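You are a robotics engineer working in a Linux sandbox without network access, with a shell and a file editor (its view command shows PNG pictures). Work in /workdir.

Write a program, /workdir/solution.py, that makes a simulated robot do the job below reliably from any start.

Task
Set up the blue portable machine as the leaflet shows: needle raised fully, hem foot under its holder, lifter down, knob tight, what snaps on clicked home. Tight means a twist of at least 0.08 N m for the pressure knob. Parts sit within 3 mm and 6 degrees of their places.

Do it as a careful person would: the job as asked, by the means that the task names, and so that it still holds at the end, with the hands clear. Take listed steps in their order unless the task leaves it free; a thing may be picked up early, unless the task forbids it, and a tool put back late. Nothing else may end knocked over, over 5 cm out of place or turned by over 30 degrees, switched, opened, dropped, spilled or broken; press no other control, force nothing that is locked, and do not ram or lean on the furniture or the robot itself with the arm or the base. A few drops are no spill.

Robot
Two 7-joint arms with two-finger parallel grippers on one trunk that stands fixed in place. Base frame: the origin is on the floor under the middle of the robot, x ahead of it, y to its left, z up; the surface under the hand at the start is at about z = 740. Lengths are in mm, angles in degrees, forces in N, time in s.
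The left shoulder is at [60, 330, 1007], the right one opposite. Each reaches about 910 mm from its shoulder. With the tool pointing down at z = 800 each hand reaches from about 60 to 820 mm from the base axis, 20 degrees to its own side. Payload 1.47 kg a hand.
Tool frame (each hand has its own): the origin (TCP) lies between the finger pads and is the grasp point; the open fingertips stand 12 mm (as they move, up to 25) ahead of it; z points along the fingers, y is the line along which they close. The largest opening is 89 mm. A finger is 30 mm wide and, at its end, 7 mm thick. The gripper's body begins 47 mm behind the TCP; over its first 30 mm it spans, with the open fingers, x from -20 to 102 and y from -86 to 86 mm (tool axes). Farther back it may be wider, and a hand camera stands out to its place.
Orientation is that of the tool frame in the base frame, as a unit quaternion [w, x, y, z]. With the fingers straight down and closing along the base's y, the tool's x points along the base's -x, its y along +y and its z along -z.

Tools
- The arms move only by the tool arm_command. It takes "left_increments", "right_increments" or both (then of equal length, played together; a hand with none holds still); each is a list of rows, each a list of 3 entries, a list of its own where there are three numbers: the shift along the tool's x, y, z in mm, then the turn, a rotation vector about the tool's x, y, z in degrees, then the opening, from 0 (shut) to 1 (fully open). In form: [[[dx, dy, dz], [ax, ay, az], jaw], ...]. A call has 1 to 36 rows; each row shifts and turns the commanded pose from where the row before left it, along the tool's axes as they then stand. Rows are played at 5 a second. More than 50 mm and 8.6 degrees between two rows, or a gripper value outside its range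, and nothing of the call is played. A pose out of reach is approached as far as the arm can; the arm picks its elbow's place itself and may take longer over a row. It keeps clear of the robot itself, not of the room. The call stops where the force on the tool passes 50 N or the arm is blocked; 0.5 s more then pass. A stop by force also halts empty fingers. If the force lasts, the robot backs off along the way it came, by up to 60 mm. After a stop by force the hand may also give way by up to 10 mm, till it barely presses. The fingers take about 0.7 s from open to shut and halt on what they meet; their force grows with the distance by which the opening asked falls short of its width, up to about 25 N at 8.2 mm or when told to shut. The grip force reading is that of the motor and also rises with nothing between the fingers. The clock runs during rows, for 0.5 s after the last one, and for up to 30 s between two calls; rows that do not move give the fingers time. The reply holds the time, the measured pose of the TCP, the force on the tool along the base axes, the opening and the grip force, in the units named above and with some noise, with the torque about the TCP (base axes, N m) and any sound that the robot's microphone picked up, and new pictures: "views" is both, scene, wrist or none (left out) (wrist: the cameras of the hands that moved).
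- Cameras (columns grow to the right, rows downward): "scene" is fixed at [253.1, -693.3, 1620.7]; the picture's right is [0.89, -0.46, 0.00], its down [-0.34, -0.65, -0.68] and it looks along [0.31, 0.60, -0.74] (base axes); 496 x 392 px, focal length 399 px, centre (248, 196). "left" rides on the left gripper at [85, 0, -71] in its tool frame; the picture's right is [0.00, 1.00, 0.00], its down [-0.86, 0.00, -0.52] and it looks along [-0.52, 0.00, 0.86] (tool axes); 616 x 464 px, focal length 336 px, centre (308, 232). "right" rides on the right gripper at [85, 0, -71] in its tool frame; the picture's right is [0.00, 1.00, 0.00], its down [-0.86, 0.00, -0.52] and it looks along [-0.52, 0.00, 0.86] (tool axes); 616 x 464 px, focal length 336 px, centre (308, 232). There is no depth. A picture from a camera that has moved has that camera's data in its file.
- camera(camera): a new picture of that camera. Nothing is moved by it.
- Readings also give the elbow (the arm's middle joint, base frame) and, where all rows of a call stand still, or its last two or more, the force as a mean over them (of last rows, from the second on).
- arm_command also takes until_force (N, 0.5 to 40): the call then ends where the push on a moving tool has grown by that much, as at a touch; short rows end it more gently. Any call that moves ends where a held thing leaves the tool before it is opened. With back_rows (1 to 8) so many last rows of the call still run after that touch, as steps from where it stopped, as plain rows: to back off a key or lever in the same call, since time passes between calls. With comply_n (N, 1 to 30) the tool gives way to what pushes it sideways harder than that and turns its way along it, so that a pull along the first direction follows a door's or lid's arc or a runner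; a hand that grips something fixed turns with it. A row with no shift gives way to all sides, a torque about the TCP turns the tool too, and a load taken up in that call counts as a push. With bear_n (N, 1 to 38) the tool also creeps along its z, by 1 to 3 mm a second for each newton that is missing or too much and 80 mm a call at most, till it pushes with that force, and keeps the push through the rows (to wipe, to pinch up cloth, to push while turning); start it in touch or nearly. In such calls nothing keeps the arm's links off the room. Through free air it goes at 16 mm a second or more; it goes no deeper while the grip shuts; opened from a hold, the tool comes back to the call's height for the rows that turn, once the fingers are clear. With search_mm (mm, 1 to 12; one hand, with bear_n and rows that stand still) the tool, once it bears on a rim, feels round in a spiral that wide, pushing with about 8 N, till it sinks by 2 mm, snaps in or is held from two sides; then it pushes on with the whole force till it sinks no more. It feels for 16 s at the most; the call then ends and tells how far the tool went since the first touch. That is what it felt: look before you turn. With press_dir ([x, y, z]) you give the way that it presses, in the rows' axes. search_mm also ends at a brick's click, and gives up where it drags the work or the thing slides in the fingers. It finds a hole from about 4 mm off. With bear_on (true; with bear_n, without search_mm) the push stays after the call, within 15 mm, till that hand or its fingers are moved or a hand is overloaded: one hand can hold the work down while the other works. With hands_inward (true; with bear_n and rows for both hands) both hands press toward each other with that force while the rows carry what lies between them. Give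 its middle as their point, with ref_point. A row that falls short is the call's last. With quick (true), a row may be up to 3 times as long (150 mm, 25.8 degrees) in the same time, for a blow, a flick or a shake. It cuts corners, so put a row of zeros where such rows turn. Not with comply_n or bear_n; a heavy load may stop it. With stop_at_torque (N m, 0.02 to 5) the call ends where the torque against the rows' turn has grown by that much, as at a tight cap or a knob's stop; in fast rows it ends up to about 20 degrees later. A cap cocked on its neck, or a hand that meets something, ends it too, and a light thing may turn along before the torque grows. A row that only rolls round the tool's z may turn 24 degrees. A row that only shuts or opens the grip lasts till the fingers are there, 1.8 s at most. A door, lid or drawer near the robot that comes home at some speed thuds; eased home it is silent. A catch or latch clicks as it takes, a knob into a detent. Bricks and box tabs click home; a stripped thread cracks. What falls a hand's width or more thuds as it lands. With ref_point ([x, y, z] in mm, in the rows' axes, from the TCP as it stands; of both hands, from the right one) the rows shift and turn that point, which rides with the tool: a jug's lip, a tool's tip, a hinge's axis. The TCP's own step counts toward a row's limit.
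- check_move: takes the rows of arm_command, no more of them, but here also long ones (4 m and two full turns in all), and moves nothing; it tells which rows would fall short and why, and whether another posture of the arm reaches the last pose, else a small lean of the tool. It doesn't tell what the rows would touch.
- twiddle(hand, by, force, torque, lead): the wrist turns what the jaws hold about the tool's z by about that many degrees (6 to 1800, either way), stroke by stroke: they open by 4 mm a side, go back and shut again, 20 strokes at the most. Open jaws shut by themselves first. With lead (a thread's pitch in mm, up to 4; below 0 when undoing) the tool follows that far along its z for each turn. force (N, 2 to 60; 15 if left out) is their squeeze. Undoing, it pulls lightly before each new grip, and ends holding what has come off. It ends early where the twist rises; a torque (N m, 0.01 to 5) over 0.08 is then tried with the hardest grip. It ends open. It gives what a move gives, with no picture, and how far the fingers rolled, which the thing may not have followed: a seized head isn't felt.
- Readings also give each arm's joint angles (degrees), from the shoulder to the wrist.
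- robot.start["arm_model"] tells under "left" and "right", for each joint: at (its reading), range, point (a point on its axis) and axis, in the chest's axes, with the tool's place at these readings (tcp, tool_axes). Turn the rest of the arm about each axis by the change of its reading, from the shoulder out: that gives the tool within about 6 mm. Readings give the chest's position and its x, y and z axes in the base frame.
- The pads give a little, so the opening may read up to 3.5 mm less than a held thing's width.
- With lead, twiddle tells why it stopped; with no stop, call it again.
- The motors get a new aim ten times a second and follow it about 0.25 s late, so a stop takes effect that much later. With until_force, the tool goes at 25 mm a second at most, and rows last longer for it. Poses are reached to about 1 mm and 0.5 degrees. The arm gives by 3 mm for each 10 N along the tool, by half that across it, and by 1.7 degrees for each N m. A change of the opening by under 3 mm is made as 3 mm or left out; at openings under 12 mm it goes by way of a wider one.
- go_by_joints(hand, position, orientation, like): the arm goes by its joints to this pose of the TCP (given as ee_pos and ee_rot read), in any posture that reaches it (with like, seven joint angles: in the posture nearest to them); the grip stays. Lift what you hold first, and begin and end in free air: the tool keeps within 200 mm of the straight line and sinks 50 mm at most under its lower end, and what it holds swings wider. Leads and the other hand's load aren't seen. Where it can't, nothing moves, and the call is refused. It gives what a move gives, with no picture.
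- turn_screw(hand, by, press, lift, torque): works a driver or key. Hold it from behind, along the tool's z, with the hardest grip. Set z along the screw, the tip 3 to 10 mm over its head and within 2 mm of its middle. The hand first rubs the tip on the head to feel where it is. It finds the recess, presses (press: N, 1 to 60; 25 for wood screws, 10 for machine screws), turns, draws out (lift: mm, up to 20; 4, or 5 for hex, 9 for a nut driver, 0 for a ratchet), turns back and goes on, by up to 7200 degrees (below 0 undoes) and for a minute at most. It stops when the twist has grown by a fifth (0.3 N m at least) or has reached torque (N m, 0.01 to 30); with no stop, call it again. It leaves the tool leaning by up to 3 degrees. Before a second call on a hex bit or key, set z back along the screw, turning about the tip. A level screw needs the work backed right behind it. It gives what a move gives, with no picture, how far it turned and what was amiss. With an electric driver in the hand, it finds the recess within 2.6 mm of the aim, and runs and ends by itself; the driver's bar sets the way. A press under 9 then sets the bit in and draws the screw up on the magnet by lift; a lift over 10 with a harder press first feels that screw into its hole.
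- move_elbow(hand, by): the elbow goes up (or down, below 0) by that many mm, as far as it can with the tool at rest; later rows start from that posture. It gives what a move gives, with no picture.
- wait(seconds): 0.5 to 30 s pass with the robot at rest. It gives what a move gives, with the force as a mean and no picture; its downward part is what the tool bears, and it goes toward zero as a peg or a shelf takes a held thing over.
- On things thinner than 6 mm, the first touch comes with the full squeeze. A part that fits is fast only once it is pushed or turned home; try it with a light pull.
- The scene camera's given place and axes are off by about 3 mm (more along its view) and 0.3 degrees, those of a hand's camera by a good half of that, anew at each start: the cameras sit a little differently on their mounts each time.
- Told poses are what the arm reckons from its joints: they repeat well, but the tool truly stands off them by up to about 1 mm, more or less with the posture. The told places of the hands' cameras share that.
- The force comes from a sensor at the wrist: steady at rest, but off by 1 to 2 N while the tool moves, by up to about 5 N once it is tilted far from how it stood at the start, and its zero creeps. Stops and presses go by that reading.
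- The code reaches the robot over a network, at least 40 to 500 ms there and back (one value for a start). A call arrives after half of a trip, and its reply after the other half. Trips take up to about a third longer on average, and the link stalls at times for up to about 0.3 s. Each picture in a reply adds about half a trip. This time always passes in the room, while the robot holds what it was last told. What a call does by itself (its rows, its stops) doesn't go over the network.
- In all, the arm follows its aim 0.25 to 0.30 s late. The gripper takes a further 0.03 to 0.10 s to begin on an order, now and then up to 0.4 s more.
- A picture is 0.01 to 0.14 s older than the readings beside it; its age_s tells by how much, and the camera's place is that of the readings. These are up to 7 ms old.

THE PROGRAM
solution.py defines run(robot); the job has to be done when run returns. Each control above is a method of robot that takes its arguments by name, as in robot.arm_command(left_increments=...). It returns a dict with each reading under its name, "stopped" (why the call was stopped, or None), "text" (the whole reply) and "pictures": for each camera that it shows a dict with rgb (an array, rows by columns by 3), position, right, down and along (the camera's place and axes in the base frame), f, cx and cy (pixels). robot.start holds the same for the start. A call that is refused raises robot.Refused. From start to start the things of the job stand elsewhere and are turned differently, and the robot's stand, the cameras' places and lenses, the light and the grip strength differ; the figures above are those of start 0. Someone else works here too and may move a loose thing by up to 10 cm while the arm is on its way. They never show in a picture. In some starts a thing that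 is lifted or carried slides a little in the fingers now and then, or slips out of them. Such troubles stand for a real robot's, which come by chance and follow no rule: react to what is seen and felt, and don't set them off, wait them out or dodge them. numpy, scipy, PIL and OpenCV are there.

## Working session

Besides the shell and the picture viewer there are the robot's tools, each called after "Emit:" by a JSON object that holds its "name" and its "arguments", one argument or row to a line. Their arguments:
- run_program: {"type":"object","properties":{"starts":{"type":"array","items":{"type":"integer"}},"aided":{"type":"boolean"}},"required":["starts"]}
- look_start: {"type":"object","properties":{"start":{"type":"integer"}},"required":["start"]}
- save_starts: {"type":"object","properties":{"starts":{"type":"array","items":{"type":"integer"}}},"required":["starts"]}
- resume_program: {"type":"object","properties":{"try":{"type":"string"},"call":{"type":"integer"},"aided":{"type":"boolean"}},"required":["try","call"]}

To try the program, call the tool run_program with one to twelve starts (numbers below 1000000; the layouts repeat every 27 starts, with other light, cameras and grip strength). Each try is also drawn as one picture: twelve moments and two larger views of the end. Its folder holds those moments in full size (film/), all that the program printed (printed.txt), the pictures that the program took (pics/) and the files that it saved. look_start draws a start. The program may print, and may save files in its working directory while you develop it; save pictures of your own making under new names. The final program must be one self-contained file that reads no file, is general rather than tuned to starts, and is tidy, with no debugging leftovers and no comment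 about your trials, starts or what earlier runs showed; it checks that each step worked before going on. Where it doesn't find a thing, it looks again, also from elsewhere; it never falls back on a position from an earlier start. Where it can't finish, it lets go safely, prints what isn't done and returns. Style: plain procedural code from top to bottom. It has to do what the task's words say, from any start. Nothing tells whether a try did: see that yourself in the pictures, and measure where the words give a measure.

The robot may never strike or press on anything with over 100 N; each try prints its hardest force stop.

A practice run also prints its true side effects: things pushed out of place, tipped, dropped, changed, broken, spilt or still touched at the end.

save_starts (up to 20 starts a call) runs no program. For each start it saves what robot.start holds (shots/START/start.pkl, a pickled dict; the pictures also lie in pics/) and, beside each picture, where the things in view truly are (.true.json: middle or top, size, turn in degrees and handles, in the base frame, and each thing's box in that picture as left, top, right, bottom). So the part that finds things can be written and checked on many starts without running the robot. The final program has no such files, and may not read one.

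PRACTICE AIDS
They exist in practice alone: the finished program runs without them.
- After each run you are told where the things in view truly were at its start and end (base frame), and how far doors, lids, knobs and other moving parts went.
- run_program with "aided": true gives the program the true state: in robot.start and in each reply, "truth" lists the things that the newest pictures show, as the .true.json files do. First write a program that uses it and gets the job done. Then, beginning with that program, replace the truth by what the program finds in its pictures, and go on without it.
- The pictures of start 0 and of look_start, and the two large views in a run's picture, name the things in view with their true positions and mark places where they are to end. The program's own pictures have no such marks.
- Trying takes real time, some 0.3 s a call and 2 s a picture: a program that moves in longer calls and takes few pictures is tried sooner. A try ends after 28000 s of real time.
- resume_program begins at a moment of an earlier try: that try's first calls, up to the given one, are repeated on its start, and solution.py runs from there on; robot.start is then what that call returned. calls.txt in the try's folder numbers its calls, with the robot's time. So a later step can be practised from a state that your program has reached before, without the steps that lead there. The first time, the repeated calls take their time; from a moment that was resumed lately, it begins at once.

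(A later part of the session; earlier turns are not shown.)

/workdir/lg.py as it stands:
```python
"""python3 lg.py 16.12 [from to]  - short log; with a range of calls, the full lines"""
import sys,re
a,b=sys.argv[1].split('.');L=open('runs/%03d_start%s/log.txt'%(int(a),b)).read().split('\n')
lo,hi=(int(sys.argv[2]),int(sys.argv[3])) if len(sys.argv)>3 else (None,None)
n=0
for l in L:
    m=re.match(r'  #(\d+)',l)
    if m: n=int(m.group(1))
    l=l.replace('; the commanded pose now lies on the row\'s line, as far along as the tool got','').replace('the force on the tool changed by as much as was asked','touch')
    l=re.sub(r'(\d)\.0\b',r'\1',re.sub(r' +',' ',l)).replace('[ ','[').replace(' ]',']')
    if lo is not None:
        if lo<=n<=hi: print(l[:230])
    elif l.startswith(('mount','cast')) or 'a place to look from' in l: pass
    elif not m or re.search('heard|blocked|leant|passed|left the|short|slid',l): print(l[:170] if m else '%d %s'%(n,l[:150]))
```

Emit:
{"name": "run_program", "arguments": {
  "starts": [1,2,3,5,8,9,10,13,15,17]
}}

```text
start 1: the program ran to its end; ended at 1299 s after 886 calls; force stops 0; side effects: none; picture: runs/033_start1/film.png
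truly, at the start (base frame, mm): bobbin case middle [570.0, 382.0, 750.0], turned -111.0 degrees; wound bobbin middle [535.0, 320.0, 750.0], turned -111.0 degrees; bed extension middle [405.0, 31.0, 765.0], turned -92.0 degrees; rolled hem foot middle [500.0, 410.0, 758.0], turned -111.0 degrees; spool felt middle [578.0, -271.0, 754.0], turned -107.0 degrees; cotton reel middle [698.0, -307.0, 765.0], turned -107.0 degrees; spool felt middle [559.0, -333.0, 754.0], turned -107.0 degrees; cotton reel middle [679.0, -369.0, 765.0], turned -107.0 degrees; hook cover middle [623.0, 440.0, 753.0], turned -96.0 degrees; unwound bobbin middle [479.0, 342.0, 750.0], turned -111.0 degrees; pressure knob middle [577.0, 285.0, 752.0], turned -111.0 degrees; spool post middle [755.0, -324.0, 784.0], turned -107.0 degrees; spool cap middle [637.0, -289.0, 751.0], turned -107.0 degrees; spool post middle [741.0, -372.0, 784.0], turned -107.0 degrees; spool cap middle [619.0, -351.0, 751.0], turned -107.0 degrees; foot lifter middle [611.0, 23.0, 890.0], turned to 0.1 degrees (shut 0.0, open 50.0)
truly, at the end (base frame, mm): bed extension middle [626.0, 156.0, 777.0], turned -90.0 degrees; rolled hem foot middle [639.0, 86.0, 805.0], turned -90.0 degrees; cotton reel middle [649.0, -32.0, 1018.0], turned -92.0 degrees; cotton reel middle [650.0, -86.0, 1018.0], turned -81.0 degrees; hook cover middle [592.0, 85.0, 804.0], turned -90.0 degrees; unwound bobbin middle [643.0, -135.0, 986.0], turned 166.0 degrees; pressure knob middle [649.0, 89.0, 988.0], turned -153.0 degrees; spool cap middle [649.0, -87.0, 1047.0], turned -85.0 degrees; spool cap middle [649.0, -33.0, 1047.0], turned -78.0 degrees; balance wheel middle [648.0, -189.0, 926.0], turned to 100.8 degrees (shut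 0.0, open 200.0); hook parts tray middle [567.0, 345.0, 748.0], turned -111.0 degrees; foot holder middle [650.0, 86.0, 832.0], slid to 9.0 (shut 0.0, open 9.0); foot lifter middle [627.0, 24.0, 855.0], turned to 50.0 degrees (shut 0.0, open 50.0); spool parts tray middle [650.0, -340.0, 748.0], turned -107.0 degrees; portable machine middle [626.0, 4.0, 866.0], turned -90.0 degrees
truly, parts that move: foot lifter turns from 0 (shut) to 50 (open) degrees: 0.1 at the start, 0.1 to 50 on the way, 50 at the end; balance wheel turns from 0 (shut) to 200 (open) degrees: -0 at the start, -0 to 100.8 on the way, 100.8 at the end; needle rod slides from -1 (shut) to 21 (open) mm: -0 at the start, -0 to -0 on the way, -0 at the end; foot holder slides from 0 (shut) to 9 (open) mm: 0 at the start, 0 to 9 on the way, 9 at the end
Trying again: the right spool cap does not stay where it was seen
Trying again: the right spool cap is not where it was seen

start 2: the program ran to its end; ended at 1238 s after 829 calls; force stops 0; side effects: none; picture: runs/033_start2/film.png
truly, at the start (base frame, mm): bobbin case middle [539.0, 267.0, 750.0], turned -56.0 degrees; wound bobbin middle [569.0, 203.0, 750.0], turned -56.0 degrees; bed extension middle [396.0, -153.0, 765.0], turned 109.0 degrees; rolled hem foot middle [475.0, 225.0, 758.0], turned -56.0 degrees; spool felt middle [529.0, -337.0, 754.0], turned -94.0 degrees; cotton reel middle [654.0, -346.0, 765.0], turned -94.0 degrees; spool felt middle [525.0, -402.0, 754.0], turned -94.0 degrees; cotton reel middle [649.0, -411.0, 765.0], turned -94.0 degrees; hook cover middle [421.0, 286.0, 752.0], turned 68.0 degrees; unwound bobbin middle [520.0, 169.0, 750.0], turned -56.0 degrees; pressure knob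 middle [622.0, 218.0, 752.0], turned -56.0 degrees; spool post middle [714.0, -350.0, 784.0], turned -94.0 degrees; spool cap middle [591.0, -341.0, 751.0], turned -94.0 degrees; spool post middle [710.0, -400.0, 784.0], turned -94.0 degrees; spool cap middle [587.0, -406.0, 751.0], turned -94.0 degrees; foot lifter middle [611.0, -77.0, 890.0], turned to 0.1 degrees (shut 0.0, open 50.0)
truly, at the end (base frame, mm): bed extension middle [626.0, 56.0, 777.0], turned -90.0 degrees; rolled hem foot middle [639.0, -14.0, 805.0], turned -90.0 degrees; spool felt middle [649.0, -187.0, 995.0], turned -110.0 degrees; cotton reel middle [649.0, -133.0, 1018.0], turned -119.0 degrees; spool felt middle [649.0, -133.0, 995.0], turned -67.0 degrees; cotton reel middle [648.0, -186.0, 1018.0], turned -63.0 degrees; hook cover middle [592.0, -15.0, 804.0], turned -90.0 degrees; unwound bobbin middle [642.0, -235.0, 986.0], turned -98.0 degrees; pressure knob middle [649.0, -11.0, 988.0], turned -72.0 degrees; spool post middle [648.0, -187.0, 1017.0], turned -99.0 degrees; spool cap middle [648.0, -187.0, 1047.0], turned -94.0 degrees; spool post middle [649.0, -133.0, 1017.0], turned -110.0 degrees; spool cap middle [649.0, -133.0, 1047.0], turned -53.0 degrees; balance wheel middle [647.0, -290.0, 926.0], turned to 99.7 degrees (shut 0.0, open 200.0); portable machine middle [626.0, -96.0, 866.0], turned -90.0 degrees; foot lifter middle [627.0, -77.0, 855.0], turned to 50.0 degrees (shut 0.0, open 50.0)
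truly, parts that move: foot lifter turns from 0 (shut) to 50 (open) degrees: 0.1 at the start, 0.1 to 50 on the way, 50 at the end; balance wheel turns from 0 (shut) to 200 (open) degrees: -0 at the start, -0 to 99.8 on the way, 99.7 at the end; needle rod slides from -1 (shut) to 21 (open) mm: -0 at the start, -0 to -0 on the way, -0 at the end; foot holder slides from 0 (shut) to 9 (open) mm: 0 at the start, 0 to 0.1 on the way, 0.1 at the end
Trying again: the pressure knob is not where it was seen

start 3: the program ran to its end; ended at 1647 s after 965 calls; force stops 0; side effects: none; picture: runs/033_start3/film.png
truly, at the start (base frame, mm): bobbin case middle [602.0, 412.0, 750.0], turned -100.0 degrees; wound bobbin middle [580.0, 345.0, 750.0], turned -100.0 degrees; bed extension middle [522.0, 60.0, 765.0], turned -179.0 degrees; rolled hem foot middle [528.0, 426.0, 758.0], turned -100.0 degrees; spool felt middle [464.0, -245.0, 754.0], turned -73.0 degrees; cotton reel middle [583.0, -209.0, 765.0], turned -73.0 degrees; spool felt middle [482.0, -308.0, 754.0], turned -73.0 degrees; cotton reel middle [602.0, -272.0, 765.0], turned -73.0 degrees; hook cover middle [845.0, 75.0, 746.0], turned -141.0 degrees; unwound bobbin middle [521.0, 355.0, 750.0], turned -100.0 degrees; pressure knob middle [628.0, 319.0, 752.0], turned -100.0 degrees; spool post middle [641.0, -192.0, 784.0], turned -73.0 degrees; spool cap middle [523.0, -228.0, 751.0], turned -73.0 degrees; spool post middle [655.0, -240.0, 784.0], turned -73.0 degrees; spool cap middle [542.0, -290.0, 751.0], turned -73.0 degrees; balance wheel middle [698.0, -140.0, 926.0], turned to -0.0 degrees (shut 0.0, open 200.0)
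truly, at the end (base frame, mm): bed extension middle [673.0, 206.0, 777.0], turned -89.0 degrees; rolled hem foot middle [687.0, 136.0, 805.0], turned -89.0 degrees; spool felt middle [698.0, 17.0, 995.0], turned -44.0 degrees; cotton reel middle [698.0, 17.0, 1018.0], turned -81.0 degrees; spool felt middle [699.0, -37.0, 995.0], turned -96.0 degrees; cotton reel middle [699.0, -37.0, 1018.0], turned -71.0 degrees; hook cover middle [640.0, 134.0, 804.0], turned -89.0 degrees; unwound bobbin middle [693.0, -85.0, 986.0], turned -178.0 degrees; pressure knob middle [696.0, 139.0, 988.0], turned -86.0 degrees; spool cap middle [699.0, -37.0, 1047.0], turned -32.0 degrees; spool cap middle [698.0, 17.0, 1047.0], turned -18.0 degrees; balance wheel middle [699.0, -139.0, 926.0], turned to 99.6 degrees (shut 0.0, open 200.0); spool parts tray middle [563.0, -263.0, 748.0], turned -73.0 degrees; hook parts tray middle [606.0, 376.0, 748.0], turned -100.0 degrees; foot holder middle [697.0, 136.0, 832.0], slid to 9.0 (shut 0.0, open 9.0); foot lifter middle [675.0, 73.0, 855.0], turned to 49.9 degrees (shut 0.0, open 50.0)
truly, parts that move: balance wheel turns from 0 (shut) to 200 (open) degrees: -0 at the start, -0 to 99.6 on the way, 99.6 at the end; foot lifter turns from 0 (shut) to 50 (open) degrees: 0.1 at the start, 0.1 to 49.9 on the way, 49.9 at the end; foot holder slides from 0 (shut) to 9 (open) mm: 0 at the start, 0 to 9 on the way, 9 at the end; needle rod slides from -1 (shut) to 21 (open) mm: -0 at the start, -0 to -0 on the way, -0 at the end
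Trying again: stopped in row 2 (left hand): the force on the tool changed by as much as was asked; the commanded pose now lies on the row's line, as far along as the tool got
Trying again: something is in the way under the holder
Trying again: the hem foot is not where it was seen

start 5: the program ran to its end; ended at 259 s after 154 calls; force stops 0; side effects: none; picture: runs/033_start5/film.png
truly, at the start (base frame, mm): bobbin case middle [595.0, 240.0, 750.0], turned -90.0 degrees; wound bobbin middle [585.0, 170.0, 750.0], turned -90.0 degrees; bed extension middle [807.0, -261.0, 765.0], turned 73.0 degrees; rolled hem foot middle [519.0, 241.0, 758.0], turned -90.0 degrees; spool felt middle [457.0, -457.0, 754.0], turned -65.0 degrees; cotton reel middle [570.0, -405.0, 765.0], turned -65.0 degrees; spool felt middle [484.0, -516.0, 754.0], turned -65.0 degrees; cotton reel middle [597.0, -464.0, 765.0], turned -65.0 degrees; hook cover middle [479.0, 357.0, 746.0], turned 36.0 degrees; unwound bobbin middle [525.0, 170.0, 750.0], turned -90.0 degrees; pressure knob middle [637.0, 153.0, 752.0], turned -90.0 degrees; spool post middle [625.0, -380.0, 784.0], turned -65.0 degrees; spool cap middle [513.0, -431.0, 751.0], turned -65.0 degrees; spool post middle [646.0, -425.0, 784.0], turned -65.0 degrees; spool cap middle [540.0, -490.0, 751.0], turned -65.0 degrees; balance wheel middle [648.0, -289.0, 926.0], turned to -0.0 degrees (shut 0.0, open 200.0)
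truly, at the end (base frame, mm): bed extension middle [807.0, -261.0, 765.0], turned 73.0 degrees; rolled hem foot middle [519.0, 241.0, 758.0], turned -90.0 degrees; spool felt middle [457.0, -457.0, 754.0], turned -65.0 degrees; cotton reel middle [570.0, -405.0, 765.0], turned -65.0 degrees; spool felt middle [484.0, -516.0, 754.0], turned -65.0 degrees; cotton reel middle [597.0, -464.0, 765.0], turned -65.0 degrees; hook cover middle [593.0, -15.0, 804.0], turned -90.0 degrees; unwound bobbin middle [525.0, 170.0, 750.0], turned -90.0 degrees; pressure knob middle [637.0, 153.0, 752.0], turned -90.0 degrees; spool post middle [625.0, -380.0, 784.0], turned -65.0 degrees; spool cap middle [513.0, -431.0, 751.0], turned -65.0 degrees; spool post middle [646.0, -425.0, 784.0], turned -65.0 degrees; spool cap middle [540.0, -490.0, 751.0], turned -65.0 degrees; balance wheel middle [648.0, -289.0, 926.0], turned to -0.0 degrees (shut 0.0, open 200.0); foot lifter middle [611.0, -77.0, 890.0], turned to 0.3 degrees (shut 0.0, open 50.0); portable machine middle [626.0, -96.0, 866.0], turned -90.0 degrees
truly, parts that move: balance wheel turns from 0 (shut) to 200 (open) degrees: -0 at the start, -0 to -0 on the way, -0 at the end; foot lifter turns from 0 (shut) to 50 (open) degrees: 0.1 at the start, 0.1 to 0.3 on the way, 0.3 at the end; foot holder slides from 0 (shut) to 9 (open) mm: 0 at the start, 0 to 0 on the way, 0 at the end; needle rod slides from -1 (shut) to 21 (open) mm: -0 at the start, -0 to -0 on the way, -0 at the end
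Trying again: no arm reaches the bed extension
Trying again: no arm reaches the bed extension
Trying again: no arm reaches the bed extension
Trying again: no arm reaches the bed extension
Trying again: no arm reaches the bed extension
Trying again: no arm reaches the bed extension
Trying again: no arm reaches the bed extension
Trying again: no arm reaches the bed extension
Giving up: no arm reaches the bed extension. Not done: bed extension, empty bobbin, pressure knob, left spool post, right spool post, left felt, right felt, red reel, yellow reel, left spool cap, right spool cap, needle, hem foot, lifter.

start 8: the program ran to its end; ended at 1331 s after 828 calls; force stops 0; side effects: none; picture: runs/033_start8/film.png
truly, at the start (base frame, mm): bobbin case middle [615.0, 352.0, 750.0], turned -73.0 degrees; wound bobbin middle [626.0, 282.0, 750.0], turned -73.0 degrees; bed extension middle [411.0, 33.0, 765.0], turned -44.0 degrees; rolled hem foot middle [543.0, 331.0, 758.0], turned -73.0 degrees; spool felt middle [569.0, -252.0, 754.0], turned -102.0 degrees; cotton reel middle [692.0, -277.0, 765.0], turned -102.0 degrees; spool felt middle [556.0, -315.0, 754.0], turned -102.0 degrees; cotton reel middle [679.0, -341.0, 765.0], turned -102.0 degrees; hook cover middle [483.0, 393.0, 752.0], turned 174.0 degrees; unwound bobbin middle [569.0, 264.0, 750.0], turned -73.0 degrees; pressure knob middle [681.0, 281.0, 752.0], turned -73.0 degrees; spool post middle [751.0, -289.0, 784.0], turned -102.0 degrees; spool cap middle [630.0, -264.0, 751.0], turned -102.0 degrees; spool post middle [741.0, -338.0, 784.0], turned -102.0 degrees; spool cap middle [617.0, -328.0, 751.0], turned -102.0 degrees; brass bush middle [555.0, -677.0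, 749.0], turned -90.0 degrees
truly, at the end (base frame, mm): bed extension middle [676.0, 156.0, 777.0], turned -90.0 degrees; rolled hem foot middle [689.0, 86.0, 805.0], turned -91.0 degrees; spool felt middle [699.0, -87.0, 995.0], turned -46.0 degrees; cotton reel middle [700.0, -33.0, 1019.0], turned 163.0 degrees; cotton reel middle [700.0, -87.0, 1018.0], turned -80.0 degrees; hook cover middle [643.0, 85.0, 804.0], turned -90.0 degrees; pressure knob middle [699.0, 89.0, 988.0], turned -59.0 degrees; spool cap middle [700.0, -87.0, 1047.0], turned -87.0 degrees; spool cap middle [700.0, -33.0, 1047.0], turned -78.0 degrees; balance wheel middle [699.0, -189.0, 926.0], turned to 100.3 degrees (shut 0.0, open 200.0); hook parts tray middle [635.0, 321.0, 748.0], turned -73.0 degrees; spool parts tray middle [650.0, -314.0, 748.0], turned -102.0 degrees
truly, parts that move: balance wheel turns from 0 (shut) to 200 (open) degrees: -0 at the start, -0 to 100.3 on the way, 100.3 at the end; foot lifter turns from 0 (shut) to 50 (open) degrees: 0.1 at the start, 0.1 to 49.9 on the way, 49.9 at the end; needle rod slides from -1 (shut) to 21 (open) mm: -0 at the start, -0 to -0 on the way, -0 at the end; foot holder slides from 0 (shut) to 9 (open) mm: 0 at the start, 0 to 9 on the way, 9 at the end

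start 9: the program ran to its end; ended at 1795 s after 779 calls; force stops 0; side effects: none; picture: runs/033_start9/film.png
truly, at the start (base frame, mm): bobbin case middle [578.0, 432.0, 750.0], turned -104.0 degrees; wound bobbin middle [552.0, 367.0, 750.0], turned -104.0 degrees; bed extension middle [453.0, 119.0, 765.0], turned 158.0 degrees; rolled hem foot middle [505.0, 451.0, 758.0], turned -104.0 degrees; spool felt middle [531.0, -228.0, 754.0], turned -94.0 degrees; cotton reel middle [656.0, -238.0, 765.0], turned -94.0 degrees; spool felt middle [526.0, -293.0, 754.0], turned -94.0 degrees; cotton reel middle [651.0, -302.0, 765.0], turned -94.0 degrees; hook cover middle [715.0, 449.0, 757.0], turned -141.0 degrees; unwound bobbin middle [494.0, 381.0, 750.0], turned -104.0 degrees; pressure knob middle [598.0, 338.0, 752.0], turned -104.0 degrees; spool post middle [716.0, -242.0, 784.0], turned -94.0 degrees; spool cap middle [593.0, -233.0, 751.0], turned -94.0 degrees; spool post middle [712.0, -292.0, 784.0], turned -94.0 degrees; spool cap middle [588.0, -298.0, 751.0], turned -94.0 degrees; brass bush middle [555.0, -627.0, 749.0], turned -90.0 degrees
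truly, at the end (base frame, mm): bobbin case middle [643.0, 135.0, 785.0], turned -145.0 degrees; wound bobbin middle [643.0, 136.0, 788.0], turned -74.0 degrees; bed extension middle [453.0, 119.0, 765.0], turned 158.0 degrees; rolled hem foot middle [506.0, 452.0, 758.0], turned -104.0 degrees; spool felt middle [531.0, -228.0, 754.0], turned -94.0 degrees; cotton reel middle [656.0, -238.0, 765.0], turned -94.0 degrees; spool felt middle [526.0, -293.0, 754.0], turned -94.0 degrees; cotton reel middle [651.0, -302.0, 765.0], turned -94.0 degrees; hook cover middle [580.0, 147.0, 746.0], turned -91.0 degrees; unwound bobbin middle [494.0, 381.0, 750.0], turned -104.0 degrees; pressure knob middle [599.0, 338.0, 752.0], turned -104.0 degrees; spool post middle [716.0, -242.0, 784.0], turned -94.0 degrees; spool cap middle [593.0, -233.0, 751.0], turned -94.0 degrees; spool post middle [712.0, -292.0, 784.0], turned -94.0 degrees; spool cap middle [588.0, -298.0, 751.0], turned -94.0 degrees; balance wheel middle [698.0, -140.0, 926.0], turned to -0.0 degrees (shut 0.0, open 200.0)
truly, parts that move: balance wheel turns from 0 (shut) to 200 (open) degrees: -0 at the start, -0 to -0 on the way, -0 at the end; foot lifter turns from 0 (shut) to 50 (open) degrees: 0.1 at the start, 0.1 to 0.1 on the way, 0.1 at the end; needle rod slides from -1 (shut) to 21 (open) mm: -0 at the start, -0 to -0 on the way, -0 at the end
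Trying again: stopped (left hand): the held thing left the tool; the commanded pose is now the measured one
Trying again: the hook cover is not to be seen
Trying again: the hook cover is not to be seen
Trying again: the hook cover is not to be seen
Trying again: the hook cover is not to be seen
Trying again: the hook cover is not to be seen
Trying again: the hook cover is not to be seen
Trying again: the hook cover is not to be seen
Giving up: the hook cover is not to be seen. Not done: hook cover, bed extension, empty bobbin, pressure knob, left spool post, right spool post, left felt, right felt, red reel, yellow reel, left spool cap, right spool cap, needle, hem foot, lifter.

start 10: the program ran to its end; ended at 1590 s after 850 calls; force stops 0; side effects: none; picture: runs/033_start10/film.png
truly, at the start (base frame, mm): bobbin case middle [549.0, 313.0, 750.0], turned -83.0 degrees; wound bobbin middle [547.0, 243.0, 750.0], turned -83.0 degrees; bed extension middle [427.0, -97.0, 765.0], turned -177.0 degrees; rolled hem foot middle [473.0, 305.0, 758.0], turned -83.0 degrees; spool felt middle [586.0, -315.0, 754.0], turned -105.0 degrees; cotton reel middle [706.0, -348.0, 765.0], turned -105.0 degrees; spool felt middle [569.0, -377.0, 754.0], turned -105.0 degrees; cotton reel middle [689.0, -410.0, 765.0], turned -105.0 degrees; hook cover middle [827.0, 82.0, 746.0], turned -67.0 degrees; unwound bobbin middle [488.0, 235.0, 750.0], turned -83.0 degrees; pressure knob middle [601.0, 232.0, 752.0], turned -83.0 degrees; spool post middle [764.0, -364.0, 784.0], turned -105.0 degrees; spool cap middle [646.0, -331.0, 751.0], turned -105.0 degrees; spool post middle [751.0, -412.0, 784.0], turned -105.0 degrees; spool cap middle [628.0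, -394.0, 751.0], turned -105.0 degrees; foot lifter middle [611.0, -27.0, 890.0], turned to 0.1 degrees (shut 0.0, open 50.0)
truly, at the end (base frame, mm): bed extension middle [626.0, 105.0, 777.0], turned -90.0 degrees; rolled hem foot middle [639.0, 36.0, 805.0], turned -93.0 degrees; spool felt middle [648.0, -83.0, 995.0], turned -140.0 degrees; cotton reel middle [648.0, -83.0, 1018.0], turned 163.0 degrees; spool felt middle [649.0, -137.0, 995.0], turned -112.0 degrees; cotton reel middle [649.0, -138.0, 1018.0], turned -71.0 degrees; hook cover middle [592.0, 35.0, 804.0], turned -90.0 degrees; unwound bobbin middle [642.0, -185.0, 986.0], turned -67.0 degrees; pressure knob middle [649.0, 39.0, 988.0], turned -97.0 degrees; spool post middle [648.0, -137.0, 1017.0], turned -95.0 degrees; spool cap middle [648.0, -137.0, 1047.0], turned -87.0 degrees; spool post middle [648.0, -83.0, 1017.0], turned -101.0 degrees; spool cap middle [648.0, -83.0, 1047.0], turned -77.0 degrees; balance wheel middle [647.0, -240.0, 926.0], turned to 100.2 degrees (shut 0.0, open 200.0); hook parts tray middle [563.0, 280.0, 748.0], turned -83.0 degrees; portable machine middle [625.0, -46.0, 866.0], turned -90.0 degrees
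truly, parts that move: foot lifter turns from 0 (shut) to 50 (open) degrees: 0.1 at the start, 0.1 to 49.9 on the way, 49.9 at the end; balance wheel turns from 0 (shut) to 200 (open) degrees: -0 at the start, -0 to 100.2 on the way, 100.2 at the end; needle rod slides from -1 (shut) to 21 (open) mm: -0 at the start, -0 to -0 on the way, -0 at the end; foot holder slides from 0 (shut) to 9 (open) mm: 0 at the start, 0 to 0.1 on the way, 0.1 at the end

start 13: the program ran to its end; ended at 1535 s after 848 calls; force stops 0; side effects: none; picture: runs/033_start13/film.png
truly, at the start (base frame, mm): bobbin case middle [666.0, 360.0, 750.0], turned -93.0 degrees; wound bobbin middle [653.0, 290.0, 750.0], turned -93.0 degrees; bed extension middle [472.0, 3.0, 765.0], turned -73.0 degrees; rolled hem foot middle [591.0, 365.0, 758.0], turned -93.0 degrees; spool felt middle [542.0, -288.0, 754.0], turned -77.0 degrees; cotton reel middle [664.0, -260.0, 765.0], turned -77.0 degrees; spool felt middle [557.0, -352.0, 754.0], turned -77.0 degrees; cotton reel middle [678.0, -323.0, 765.0], turned -77.0 degrees; hook cover middle [544.0, 273.0, 756.0], turned 84.0 degrees; unwound bobbin middle [593.0, 294.0, 750.0], turned -93.0 degrees; pressure knob middle [704.0, 271.0, 752.0], turned -93.0 degrees; spool post middle [722.0, -246.0, 784.0], turned -77.0 degrees; spool cap middle [602.0, -274.0, 751.0], turned -77.0 degrees; spool post middle [733.0, -295.0, 784.0], turned -77.0 degrees; spool cap middle [617.0, -338.0, 751.0], turned -77.0 degrees; balance wheel middle [698.0, -190.0, 926.0], turned to -0.0 degrees (shut 0.0, open 200.0)
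truly, at the end (base frame, mm): bed extension middle [677.0, 156.0, 777.0], turned -90.0 degrees; rolled hem foot middle [690.0, 86.0, 805.0], turned -90.0 degrees; cotton reel middle [699.0, -34.0, 1018.0], turned -98.0 degrees; cotton reel middle [700.0, -87.0, 1018.0], turned -45.0 degrees; hook cover middle [643.0, 85.0, 804.0], turned -90.0 degrees; unwound bobbin middle [693.0, -135.0, 986.0], turned -143.0 degrees; pressure knob middle [699.0, 89.0, 988.0], turned -78.0 degrees; spool cap middle [699.0, -87.0, 1047.0], turned -49.0 degrees; spool cap middle [699.0, -33.0, 1047.0], turned -37.0 degrees; balance wheel middle [698.0, -190.0, 926.0], turned to 100.2 degrees (shut 0.0, open 200.0); spool parts tray middle [640.0, -312.0, 748.0], turned -77.0 degrees
truly, parts that move: balance wheel turns from 0 (shut) to 200 (open) degrees: -0 at the start, -0 to 100.2 on the way, 100.2 at the end; foot lifter turns from 0 (shut) to 50 (open) degrees: 0.1 at the start, 0.1 to 49.9 on the way, 49.9 at the end; needle rod slides from -1 (shut) to 21 (open) mm: -0 at the start, -0 to -0 on the way, -0 at the end; foot holder slides from 0 (shut) to 9 (open) mm: 0.1 at the start, 0.1 to 0.1 on the way, 0.1 at the end
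Trying again: the bed extension does not stay where it was seen
Trying again: the bed extension is not where it was seen

start 15: the program ran to its end; ended at 1346 s after 858 calls; force stops 0; side effects: none; picture: runs/033_start15/film.png
truly, at the start (base frame, mm): bobbin case middle [512.0, 460.0, 750.0], turned -79.0 degrees; wound bobbin middle [515.0, 389.0, 750.0], turned -79.0 degrees; bed extension middle [443.0, 189.0, 765.0], turned 142.0 degrees; rolled hem foot middle [438.0, 447.0, 758.0], turned -79.0 degrees; spool felt middle [477.0, -171.0, 754.0], turned -82.0 degrees; cotton reel middle [601.0, -155.0, 765.0], turned -82.0 degrees; spool felt middle [485.0, -236.0, 754.0], turned -82.0 degrees; cotton reel middle [609.0, -219.0, 765.0], turned -82.0 degrees; hook cover middle [637.0, 476.0, 757.0], turned -161.0 degrees; unwound bobbin middle [456.0, 378.0, 750.0], turned -79.0 degrees; pressure knob middle [570.0, 382.0, 752.0], turned -79.0 degrees; spool post middle [660.0, -147.0, 784.0], turned -82.0 degrees; spool cap middle [538.0, -163.0, 751.0], turned -82.0 degrees; spool post middle [667.0, -196.0, 784.0], turned -82.0 degrees; spool cap middle [547.0, -228.0, 751.0], turned -82.0 degrees; balance wheel middle [648.0, -89.0, 926.0], turned to -0.0 degrees (shut 0.0, open 200.0)
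truly, at the end (base frame, mm): bed extension middle [626.0, 256.0, 777.0], turned -90.0 degrees; rolled hem foot middle [640.0, 187.0, 805.0], turned -90.0 degrees; cotton reel middle [649.0, 68.0, 1018.0], turned -12.0 degrees; cotton reel middle [650.0, 14.0, 1018.0], turned -38.0 degrees; hook cover middle [593.0, 185.0, 804.0], turned -90.0 degrees; unwound bobbin middle [643.0, -35.0, 986.0], turned -171.0 degrees; pressure knob middle [649.0, 189.0, 988.0], turned -124.0 degrees; spool cap middle [649.0, 13.0, 1047.0], turned -16.0 degrees; spool cap middle [649.0, 67.0, 1047.0], turned -107.0 degrees; balance wheel middle [648.0, -89.0, 926.0], turned to 100.6 degrees (shut 0.0, open 200.0); foot lifter middle [627.0, 124.0, 855.0], turned to 49.9 degrees (shut 0.0, open 50.0); foot holder middle [650.0, 186.0, 832.0], slid to 9.0 (shut 0.0, open 9.0); hook parts tray middle [529.0, 427.0, 748.0], turned -79.0 degrees; spool parts tray middle [572.0, -204.0, 748.0], turned -83.0 degrees; portable machine middle [626.0, 104.0, 866.0], turned -90.0 degrees
truly, parts that move: balance wheel turns from 0 (shut) to 200 (open) degrees: -0 at the start, -0 to 100.7 on the way, 100.6 at the end; foot lifter turns from 0 (shut) to 50 (open) degrees: 0.1 at the start, 0.1 to 49.9 on the way, 49.9 at the end; needle rod slides from -1 (shut) to 21 (open) mm: -0 at the start, -0 to -0 on the way, -0 at the end; foot holder slides from 0 (shut) to 9 (open) mm: 0 at the start, 0 to 9 on the way, 9 at the end
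Trying again: the bed extension is not where it was seen

start 17: the program ran to its end; ended at 1349 s after 902 calls; force stops 0; side effects: none; picture: runs/033_start17/film.png
truly, at the start (base frame, mm): bobbin case middle [558.0, 367.0, 750.0], turned -102.0 degrees; wound bobbin middle [535.0, 300.0, 750.0], turned -102.0 degrees; bed extension middle [489.0, -32.0, 765.0], turned -126.0 degrees; rolled hem foot middle [485.0, 383.0, 758.0], turned -102.0 degrees; spool felt middle [576.0, -248.0, 754.0], turned -93.0 degrees; cotton reel middle [701.0, -254.0, 765.0], turned -93.0 degrees; spool felt middle [573.0, -313.0, 754.0], turned -93.0 degrees; cotton reel middle [698.0, -319.0, 765.0], turned -93.0 degrees; hook cover middle [664.0, 278.0, 756.0], turned 48.0 degrees; unwound bobbin middle [476.0, 312.0, 750.0], turned -102.0 degrees; pressure knob middle [582.0, 273.0, 752.0], turned -102.0 degrees; spool post middle [761.0, -257.0, 784.0], turned -93.0 degrees; spool cap middle [638.0, -251.0, 751.0], turned -93.0 degrees; spool post middle [759.0, -307.0, 784.0], turned -93.0 degrees; spool cap middle [635.0, -316.0, 751.0], turned -93.0 degrees; balance wheel middle [698.0, -189.0, 926.0], turned to -0.0 degrees (shut 0.0, open 200.0)
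truly, at the end (base frame, mm): bed extension middle [676.0, 156.0, 777.0], turned -90.0 degrees; rolled hem foot middle [689.0, 87.0, 805.0], turned -91.0 degrees; cotton reel middle [700.0, -33.0, 1018.0], turned -115.0 degrees; cotton reel middle [699.0, -86.0, 1018.0], turned -73.0 degrees; hook cover middle [643.0, 85.0, 804.0], turned -90.0 degrees; pressure knob middle [699.0, 89.0, 988.0], turned -132.0 degrees; spool cap middle [699.0, -87.0, 1047.0], turned -82.0 degrees; spool cap middle [699.0, -33.0, 1047.0], turned -69.0 degrees; balance wheel middle [698.0, -189.0, 926.0], turned to 99.8 degrees (shut 0.0, open 200.0); hook parts tray middle [561.0, 331.0, 748.0], turned -101.0 degrees; spool parts tray middle [664.0, -298.0, 748.0], turned -93.0 degrees
truly, parts that move: balance wheel turns from 0 (shut) to 200 (open) degrees: -0 at the start, -0 to 100 on the way, 99.8 at the end; foot lifter turns from 0 (shut) to 50 (open) degrees: 0.1 at the start, 0.1 to 49.9 on the way, 49.9 at the end; needle rod slides from -1 (shut) to 21 (open) mm: -0 at the start, -0 to 20 on the way, 20 at the end; foot holder slides from 0 (shut) to 9 (open) mm: 0 at the start, 0 to 0.1 on the way, 0.1 at the end
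Trying again: stopped in row 3 (left hand): the arm was blocked (forearm on something outside); the commanded pose is now the measured one
Trying again: stopped in row 4 (left hand): the arm was blocked (forearm on something outside); the commanded pose is now the measured one
```

```bash
cd /workdir; python3 sm.py 33 | cut -c1-420; python3 lg.py 33.9 | sed -n '/fit hook cover/,$p' | grep -n "notice\|thud\|begin_at" | head -24 | cut -c1-200
```

```text
-- 1
  right spool cap 721 t 1075 | 732 the right spool cap does not stay where it was seen | 735 the right spool cap is not where it was seen
  hem foot 817 t 1210 | [-1. 0. 0. 0. 0. 0.]
  END t 1299 | 
-- 2
  hook cover 99 t 137 | 128 moved [1.2 -0.4 -6.9 -0.3 -0. 0.1] 1.00 | 131 moved [1.1 -0.3 -7. -0.2 -0. 0.4] 0.97
  bed extension 146 t 206 | 171 moved [-1.6 -0.2 -19.5 0. 0.1 -0.7] 0.90 | 174 moved [-1.7 -0.2 -19.4 -0. 0.3 -0.7] 0.88
  pressure knob 245 t 352 | 251 the pressure knob is not where it was seen
  left spool cap 645 t 996 | 675 moved [-0.2 0.1 0.8 -0. -6. -0. ] 0.75
  hem foot 762 t 1152 | [-2. 0. 0. 0. 0. 0.]
  END t 1238 | 
-- 3
  hook cover 91 t 143 | 117 stopped in row 2 (left hand): the force on the tool changed by as much as was asked; the commanded pose now li | 150 regrip
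  hem foot 829 t 1435 | 858 moved [0.1 0. -7.2 -0. -0. 0. ] 0.69 | 861 moved [-0. 0. -7.1 -0. -0. 0. ] 0.61 | 876 something is in the way under the holder | 886 moved [-0.1 -0. -6.8 0. 0. 0. ] 0.69 | 887 regrip | 889 moved [0.1 -0. -7.4 0. 0. 0. ] 0.66 | 897 the hem foot is not where it was seen | [-1. 0. 0. 0. 0. 0.]
  END t 1647 | 
-- 5
  hook cover 98 t 158 | 128 moved [0.2 0.2 -8.1 0.3 0. 0.4] 0.88 | 131 moved [0.4 -0.1 -7.1 -0.1 0. -0. ] 1.00
  bed extension 149 t 241 | 0 no arm reaches the bed extension | 0 no arm reaches the bed extension | 0 no arm reaches the bed extension | 0 no arm reaches the bed extension | 0 no arm reaches the bed extension | 0 no arm reaches the bed extension | 0 no arm reaches the bed extension | 0 no arm reaches the bed extension | 0 Giving up: no arm reaches the bed extension. Not done: bed extension, empty bobbin, pressure k
  END t 259 | 
-- 8
  bobbin case 23 t 47 | 44 moved [-1.5 0. -4.9 0. -0. -0. ] 0.88 | 47 moved [-1.6 0. -5. 0. -0. -0. ] 0.95
  hook cover 91 t 142 | 118 regrip
  hem foot 766 t 1244 | [-2. 0.5 0. 0. 0. 0. ]
  END t 1331 | 
-- 9
  hook cover 102 t 150 | 126  heard: thud | stopped (left hand): the held thing left the tool | 126 stopped (left hand): the held thing left the tool | 206 the hook cover is not to be seen | 286 the hook cover is not to be seen | 366 the hook cover is not to be seen | 448 the hook cover is not to be seen | 532 the hook cover is not to be seen | 611 the hook cover is not to be seen | 694 the hook cover is not to be se
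  END t 1795 | 
-- 10
  hook cover 91 t 164 | 117 regrip
  hem foot 780 t 1478 | [0. 0. 0. 0. 0. 0.]
  END t 1590 | 
-- 13
  hook cover 96 t 165 | 125 moved [6.2 -0.2 1.3 -0.3 -4. 0.2] 0.91 | 128 moved [6.3 0.4 -0.4 0.4 -6. 0. ] 0.97
  bed extension 144 t 249 | 157 the bed extension does not stay where it was seen | 163 the bed extension is not where it was seen | 185 moved [-0. -0. -8. 0.1 0.1 0.3] 0.87 | 188 moved [-0.4 0. -7.4 0.1 0.2 0.2] 0.87
  left spool post 412 t 812 | 443 moved [0.5 0.1 -17.6 -0. -0. -0. ] 0.79 | gauged 17.6
  hem foot 770 t 1422 | [-1.5 -0.5 0. 0. 0. 2. ]
  END t 1535 | 
-- 15
  bed extension 151 t 223 | 157 the bed extension is not where it was seen
  hem foot 749 t 1189 | 780 regrip | [-2. 0.5 0. 0. 0. 0. ]
  END t 1346 | 
-- 17
  hook cover 98 t 136 | 122 regrip
  hem foot 759 t 1139 | 768  the left forearm leant on something, up to 22 N | 769  the left forearm leant on something, up to 20 N | 771  the left forearm leant on something, up to 26 N | 772  until_force=6 the left forearm leant on something, up to 51 N | hardest press o | 774 stopped in row 3 (left hand): the arm was blocked (forearm on something outside) | 786  until_force=6 the left forearm leant on something, u
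  END t 1349 | 
2:106 begin_at the hook cover 0.2s ('left', 'cost 160', 'head -50 lean 52', [-22, 36, -0, 99, 72, 52, -126])
3:108 notice 1.4s knob(600,337,743|0 0.73) cover(719,450,747|-50 0.57)
6: #126 t191 l [572.5 114.8 857.6] F [-0.6 0.3 -0.5] tz -0.01 w 0 heard: thud | stopped (left hand): the held thing left the tool
7:126 begin_at the place of the hook cover 0.5s stopped (left hand): the held thing left the tool; the commanded pose is now the measured one
9:130 notice 3.3s knob(600,338,744|0 0.58)
10:134 notice 3.9s post(715,-242,748|0 0.98) post(711,-292,747|0 0.97) cap(589,-297,749|0 0.88) reel(651,-302,745|0 0.84 yellow) reel(655,-238,745|0 0.82 red
11:138 notice 3.8s extension(454,118,740|-112 0.89) knob(600,338,743|0 0.65)
12:141 notice 2.0s 
13:145 notice 2.4s reel(656,-237,746|0 0.82 red) cap(595,-232,749|0 0.74)
14:150 notice 3.8s bobbin(494,382,745|0 1.00 ) foot(506,451,754|-13 0.80) knob(599,339,743|0 0.70)
15:155 notice 3.5s felt(527,-293,748|0 0.84) felt(531,-228,749|0 0.83) cap(585,-296,747|0 0.81) cap(589,-232,748|0 0.79)
16:159 notice 3.6s knob(600,338,744|0 0.69)
17:163 notice 3.9s post(716,-243,748|0 0.88) reel(652,-303,745|0 0.78 yellow) post(712,-292,747|0 0.62) reel(656,-238,744|0 0.62 red)
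18:166 notice 3.8s reel(654,-239,745|0 0.90 red) reel(649,-303,745|0 0.87 yellow) felt(525,-292,748|0 0.84) felt(530,-227,749|0 0.84) cap(591,-236,747|0 0.78
19:170 notice 4.4s knob(600,339,745|0 0.69)
20:174 notice 4.5s post(715,-242,746|0 0.98) reel(651,-301,745|0 0.87 yellow) felt(529,-228,748|0 0.85) reel(656,-237,745|0 0.82 red) cap(596,-232,751|0 0.81
21:178 notice 4.8s bobbin(495,381,743|0 1.00 ) extension(454,119,740|-112 0.77) knob(600,338,743|0 0.66)
22:183 notice 2.6s 
23:187 notice 3.0s 
24:191 notice 4.4s bobbin(495,381,745|0 0.99 ) foot(506,451,755|-13 0.84) knob(599,338,745|0 0.66)
25:195 notice 5.0s felt(527,-294,748|0 0.86) felt(532,-229,748|0 0.85) cap(590,-230,748|0 0.77) cap(585,-294,748|0 0.77)
26:199 notice 4.0s 
27:203 notice 3.9s reel(652,-303,745|0 0.77 yellow)
28:206 notice 4.2s post(711,-292,746|0 0.96) reel(655,-238,744|0 0.91 red) reel(650,-303,744|0 0.87 yellow) felt(526,-292,748|0 0.83) cap(588,-297,744|0 0.69
```

```bash
cd /workdir; python3 lg.py 33.17 759 792 | cut -c1-260; grep -n "leant" runs/033*/log.txt | grep -v start17 | cut -c1-200
```

```text
 #759 t1139 r [665.6 -197.9 986.6] F [0.6 0.3 -0.9] tz 0.02 w 88.7 
===== fit hem foot call 759 t 1139 cpu 74
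 #760 t1141 r [665.7 -197.2 1026.4] F [0.5 0.7 -1.] tz 0.01 w 88.7 travel 
 #761 t1143 r [538.6 -302.6 915.5] F [-1.3 1.1 -1.1] tz 0.03 w 88.7 
 #762 t1145 r [439.4 -313.2 1130.5] F [0.8 0.6 -0.5] tz 0.01 w 88.7 
 #763 t1148 l [486.6 285.7 1072.8] F [0.1 -0.3 0.2] tz 0.01 w 34.3 travel 
 #764 t1150 l [467.7 385.9 842.2] F [0.5 -0.1 0.] tz 0.01 w 34.3 
 #765 t1151 l [468. 386.1 842.5] F [0.4 -0.3 0.2] tz 0.02 w 88.7 
begin_at the hem foot 0.6s ('left', 'cost 382', 'head -11 lean 69', [63, -34, -93, 160, 145, 34, 161])
 #766 t1152 l [468. 386.1 842.5] F [0.4 -0.2 0.1] tz 0.02 w 88.7 
 #767 P90 picture left w 88.7
notice 1.9s foot(485,382,753|-10 0.89)
locate foot [484.4 383. 756. 0. 0. -10.7] 0.80 
 #768 t1156 l [467.9 385.3 795.7] F [0.3 -0.2 0.2] tz 0.02 w 22.8 the left forearm leant on something, up to 22 N
 #769 t1157 l [467.7 385.2 795.6] F [0.3 -0.2 0.3] tz 0.02 w 22.8 the left forearm leant on something, up to 20 N
 #770 P91 picture left w 22.8
locate foot [484.2 383.1 756. 0. 0. -10.7] 0.81 
 #771 t1158 l [469.1 385. 797.] F [0.2 -0.2 0.2] tz 0.03 w 22.8 the left forearm leant on something, up to 26 N
 #772 t1160 l [467.6 384.8 793.8] F [0.1 -0.3 0.2] tz 0.02 w 22.8 until_force=6 the left forearm leant on something, up to 51 N | hardest press of base, trunk or arm so far: 51 N | stopped in row 3 (left hand): the arm was blocked
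 #773 t1160 l [468.5 386.2 797.7] F [0.1 -0.3 0.] tz 0.02 w 22.8 until_force=10 hardest press of base, trunk or arm so far: 51 N
 #774 t1163 l [468.2 386.6 842.8] F [0.2 -0.4 0.] tz 0.03 w 22.8 until_force=10 hardest press of base, trunk or arm so far: 51 N
!! Trying again: stopped in row 3 (left hand): the arm was blocked (forearm on something outside); the commanded pose is now the measured one
 #775 t1167 l [555.8 38.7 1135.5] F [0. -0.2 -0.3] tz 0.02 w 22.8 travel hardest press of base, trunk or arm so far: 51 N
begin_at a place to look from 0.1s ('left', 'cost 95', 'head -14 lean 31', [68, -4, -34, 104, -16, 50, 26])
 #776 t1168 l [556.3 39.4 1135.5] F [0.1 0. -0.2] tz 0.02 w 22.8 hardest press of base, trunk or arm so far: 51 N
 #777 P92 picture left w 22.8
machine [642.84, 80.75, 740, -0]
 #778 t1173 l [469.4 386. 841.1] F [0.2 -0.1 0.1] tz 0.01 w 22.8 travel hardest press of base, trunk or arm so far: 51 N
 #779 t1174 l [469.5 385.9 841.1] F [0.2 -0.1 0.2] tz 0.02 w 88.7 hardest press of base, trunk or arm so far: 51 N
begin_at the hem foot 0.6s ('left', 'cost 406', 'head -10 lean 66', [64, -33, -92, 159, 148, 32, 161])
 #780 t1175 l [469.5 385.9 841.1] F [0.2 -0.1 0.2] tz 0.02 w 88.7 hardest press of base, trunk or arm so far: 51 N
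 #781 P93 picture left w 88.7
notice 1.9s foot(485,382,753|-10 0.89)
locate foot [484.6 382.7 756. 0. 0. -10.5] 0.84 
 #782 t1179 l [469.2 385.4 796.5] F [0.1 -0.1 0.1] tz 0.03 w 23.5 hardest press of base, trunk or arm so far: 51 N
 #783 t1180 l [469.2 385.5 796.6] F [0.1 0. 0.1] tz 0.02 w 23.5 hardest press of base, trunk or arm so far: 51 N
 #784 P94 picture left w 23.5
locate foot [484.5 383. 756. 0. 0. -10.6] 0.82 
 #785 t1181 l [469.2 385.3 796.7] F [0.2 -0.1 0.3] tz 0.02 w 23.5 hardest press of base, trunk or arm so far: 51 N
 #786 t1184 l [464.2 383.3 780.8] F [0.2 -0.2 0.2] tz 0.02 w 23.5 until_force=6 the left forearm leant on something, up to 59 N | hardest press of base, trunk or arm so far: 59 N | stopped in row 4 (left hand): the arm was blocked
 #787 t1185 l [468.8 386. 796.] F [0.2 -0.1 0.2] tz 0.02 w 23.5 until_force=10 hardest press of base, trunk or arm so far: 59 N
 #788 t1188 l [468.9 385.6 842.] F [0.2 -0.2 0.5] tz 0.03 w 23.5 until_force=10 hardest press of base, trunk or arm so far: 59 N
!! Trying again: stopped in row 4 (left hand): the arm was blocked (forearm on something outside); the commanded pose is now the measured one
 #789 t1190 l [492. 292.3 1085.7] F [0.2 0. 0.2] tz 0.01 w 23.5 travel hardest press of base, trunk or arm so far: 59 N
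 #790 t1193 l [439.8 313.7 1129.8] F [0.3 0.1 -0.1] tz 0.03 w 23.5 hardest press of base, trunk or arm so far: 59 N
 OTHER POSTURE [6, -43, -2, 138, -4, 54, 6] [46, 8, -3, 89, -23, 61, 50] [39, 8, 4, 89, -24, 61, 51]
 #791 t1195 r [554.9 29.3 1135.9] F [0.3 0.4 -0.8] tz 0.01 w 88.7 travel hardest press of base, trunk or arm so far: 59 N
begin_at a place to look from 0.1s ('right', 'cost 91', 'head 0 lean 31', [39, 8, 4, 89, -24, 61, 51])
 #792 t1197 r [555.2 30.1 1136.1] F [0.4 0.3 -0.5] tz 0.01 w 88.7 hardest press of base, trunk or arm so far: 59 N
```

```bash
cd /workdir; python3 lg.py 33.3 846 903 | grep -v "^ #.* w [0-9.]* $" | cut -c1-200; python3 lg.py 33.3 104 120 | cut -c1-200
```

```text
 #854 t1477 l [567.1 304.1 833.2] F [1.7 -1.5 -1.3] tz 0.01 w 14.3 travel 
begin_at the place of the hem foot 0.2s ('left', 'cost 61', 'head 0 lean 67', [36, 39, -1, 132, 39, -59, -6])
 #858 P98 picture left w 14.3
held moved [0.1 0. -7.2 -0. -0. 0.] 0.69
marks [0.9 -3.2 -0.3 0.3] 0.91 M [640. 133.3 739.7] 1.29
 #861 P99 picture left w 14.3
held moved [-0. 0. -7.1 -0. -0. 0.] 0.61
marks [-0.2 -0. -0. 0.1] 0.81 M [639.8 133.3 740.] 1.36
 #868 t1496 l [657.9 133.7 833.9] F [1.4 -1.6 -1.1] tz 0.02 w 14.3 until_force=3 stopped in row 6 (left hand): touch
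 #875 t1506 l [638.5 133.7 840.8] F [1.6 -1.7 -1.1] tz 0.01 w 14.3 until_force=10 
 #876 t1508 l [610.4 136.3 850.9] F [1.7 -1.9 -1.4] tz 0.02 w 14.3 until_force=10 
!! Trying again: something is in the way under the holder
 #877 t1511 l [553.5 156.9 1000.7] F [1.8 -1.7 -1.3] tz 0.02 w 14.3 travel 
 OTHER POSTURE [42, 6, -1, 144, 58, -47, -27] [30, -10, -1, 142, 37, -13, -16] [33, -10, -2, 141, 44, -14, -23]
begin_at a place to look from 0.5s ('left', 'cost 101', 'head 45 lean 66', [80, 14, 11, 120, -43, 103, 150])
 #886 P100 picture left w 14.3
held moved [-0.1 -0. -6.8 0. 0. 0.] 0.69
 #887 t1529 l [472.3 -40.3 811.9] F [1.4 -1.5 -1.5] tz 0.02 w 14.3 travel 
begin_at a bare place on the table 0.6s ('left', 'cost 46', 'head 40 lean 67', [65, 44, -1, 96, -64, 81, 142])
 #889 P101 picture left w 14.3
held moved [0.1 -0. -7.4 0. 0. 0.] 0.66
 #891 t1535 l [472.2 -40.4 763.6] F [1.5 -1.5 -0.8] tz 0.03 w 14.3 until_force=4 stopped in row 11 (left hand): touch
 #894 t1539 l [413.3 -89.7 790.3] F [1.5 -1.5 -1.7] tz 0.02 w 17.7 travel 
begin_at the hem foot 0.1s ('left', 'cost 155', 'head 39 lean 67', [75, 51, -4, 89, -57, 84, 142])
 #897 P102 picture left w 88.4
notice 2.0s foot(473,-40,748|37 0.63)
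!! Trying again: the hem foot is not where it was seen
 #898 t1546 l [399.6 -96.3 799.2] F [1.5 -1.5 -1.5] tz 0.02 w 88.4 travel 
begin_at the hem foot 0.2s ('left', 'cost 145', 'head 37 lean 66', [76, 49, -3, 91, -57, 84, 142])
 #901 P103 picture left w 88.4
notice 2.0s foot(472,-40,747|38 0.68)
locate foot [478. -36.4 740. 0. -0. 39.1] 0.82 
 #104 t175 l [750.6 134.5 1095.9] F [0.6 -1. -0.8] tz -0.00 w 28.1 travel 
begin_at a place to look from 0.0s ('left', 'cost 91', 'head 0 lean 39', [18, 22, 1, 84, -19, 38, 29])
 #105 t176 l [750.1 134.4 1096.1] F [0.7 -1. -0.7] tz -0.00 w 28.1 
 #106 P19 picture left w 28.1
notice 2.4s cover(843,73,743|-50 0.73)
 OTHER POSTURE [18, 21, 0, 84, -20, 37, 30] [20, -1, -11, 76, -22, 39, 26] [13, -1, -4, 76, -21, 38, 26]
 #107 t186 l [669.6 270.6 1441.3] F [0.9 -1. -1.1] tz 0.02 w 28.1 travel 
 #108 t190 l [829.5 218.2 833.1] F [0.2 -0.8 0.1] tz -0.03 w 28.1 
 #109 t191 l [820. 147.3 830.2] F [0.6 -0.9 0.4] tz -0.03 w 28.1 
 #110 t192 l [819.8 146.8 830.2] F [0.5 -0.5 0.6] tz -0.03 w 46 
begin_at the hook cover 5.9s ('left', 'cost 874', 'head -71 lean 50', [-17, 73, 46, 55, 8, 45, -82])
 #111 t193 l [819.8 146.8 830.2] F [0.5 -0.4 0.6] tz -0.03 w 46 
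 #112 P20 picture left w 46
notice 1.3s cover(844,73,740|-51 0.88)
locate cover [844.1 73.6 740. -0. -0. -51.] 1.00 
 #113 t198 l [821.5 70.7 792.2] F [4.4 1.6 1.8] tz -0.03 w 26.8 
 #114 t199 l [821.9 69.2 792.5] F [0.9 -0.4 0.8] tz -0.03 w 26.8 until_force=6 stopped in row 2 (left hand): touch
 #115 t200 l [822.5 71. 795.6] F [6.5 1.8 -0.8] tz 0.12 w 26.8 until_force=10 
 #116 t201 l [821.6 71.6 795.8] F [5.9 -1. 0.] tz -0.03 w 26.8 
 #117 t205 l [819.5 146.8 830.8] F [0.6 -0.6 0.6] tz -0.02 w 26.8 until_force=10 
!! Trying again: stopped in row 2 (left hand): touch
 #118 t207 l [848. 189.9 914.3] F [0.7 -0.6 0.5] tz -0.01 w 26.8 travel 
 #119 t210 l [379.4 316.2 1389.8] F [0.5 -0.9 -0.5] tz -0.01 w 26.8 
 #120 t212 l [439.8 314.1 1129.3] F [0.7 -0.8 -0.3] tz -0.00 w 26.8 
```

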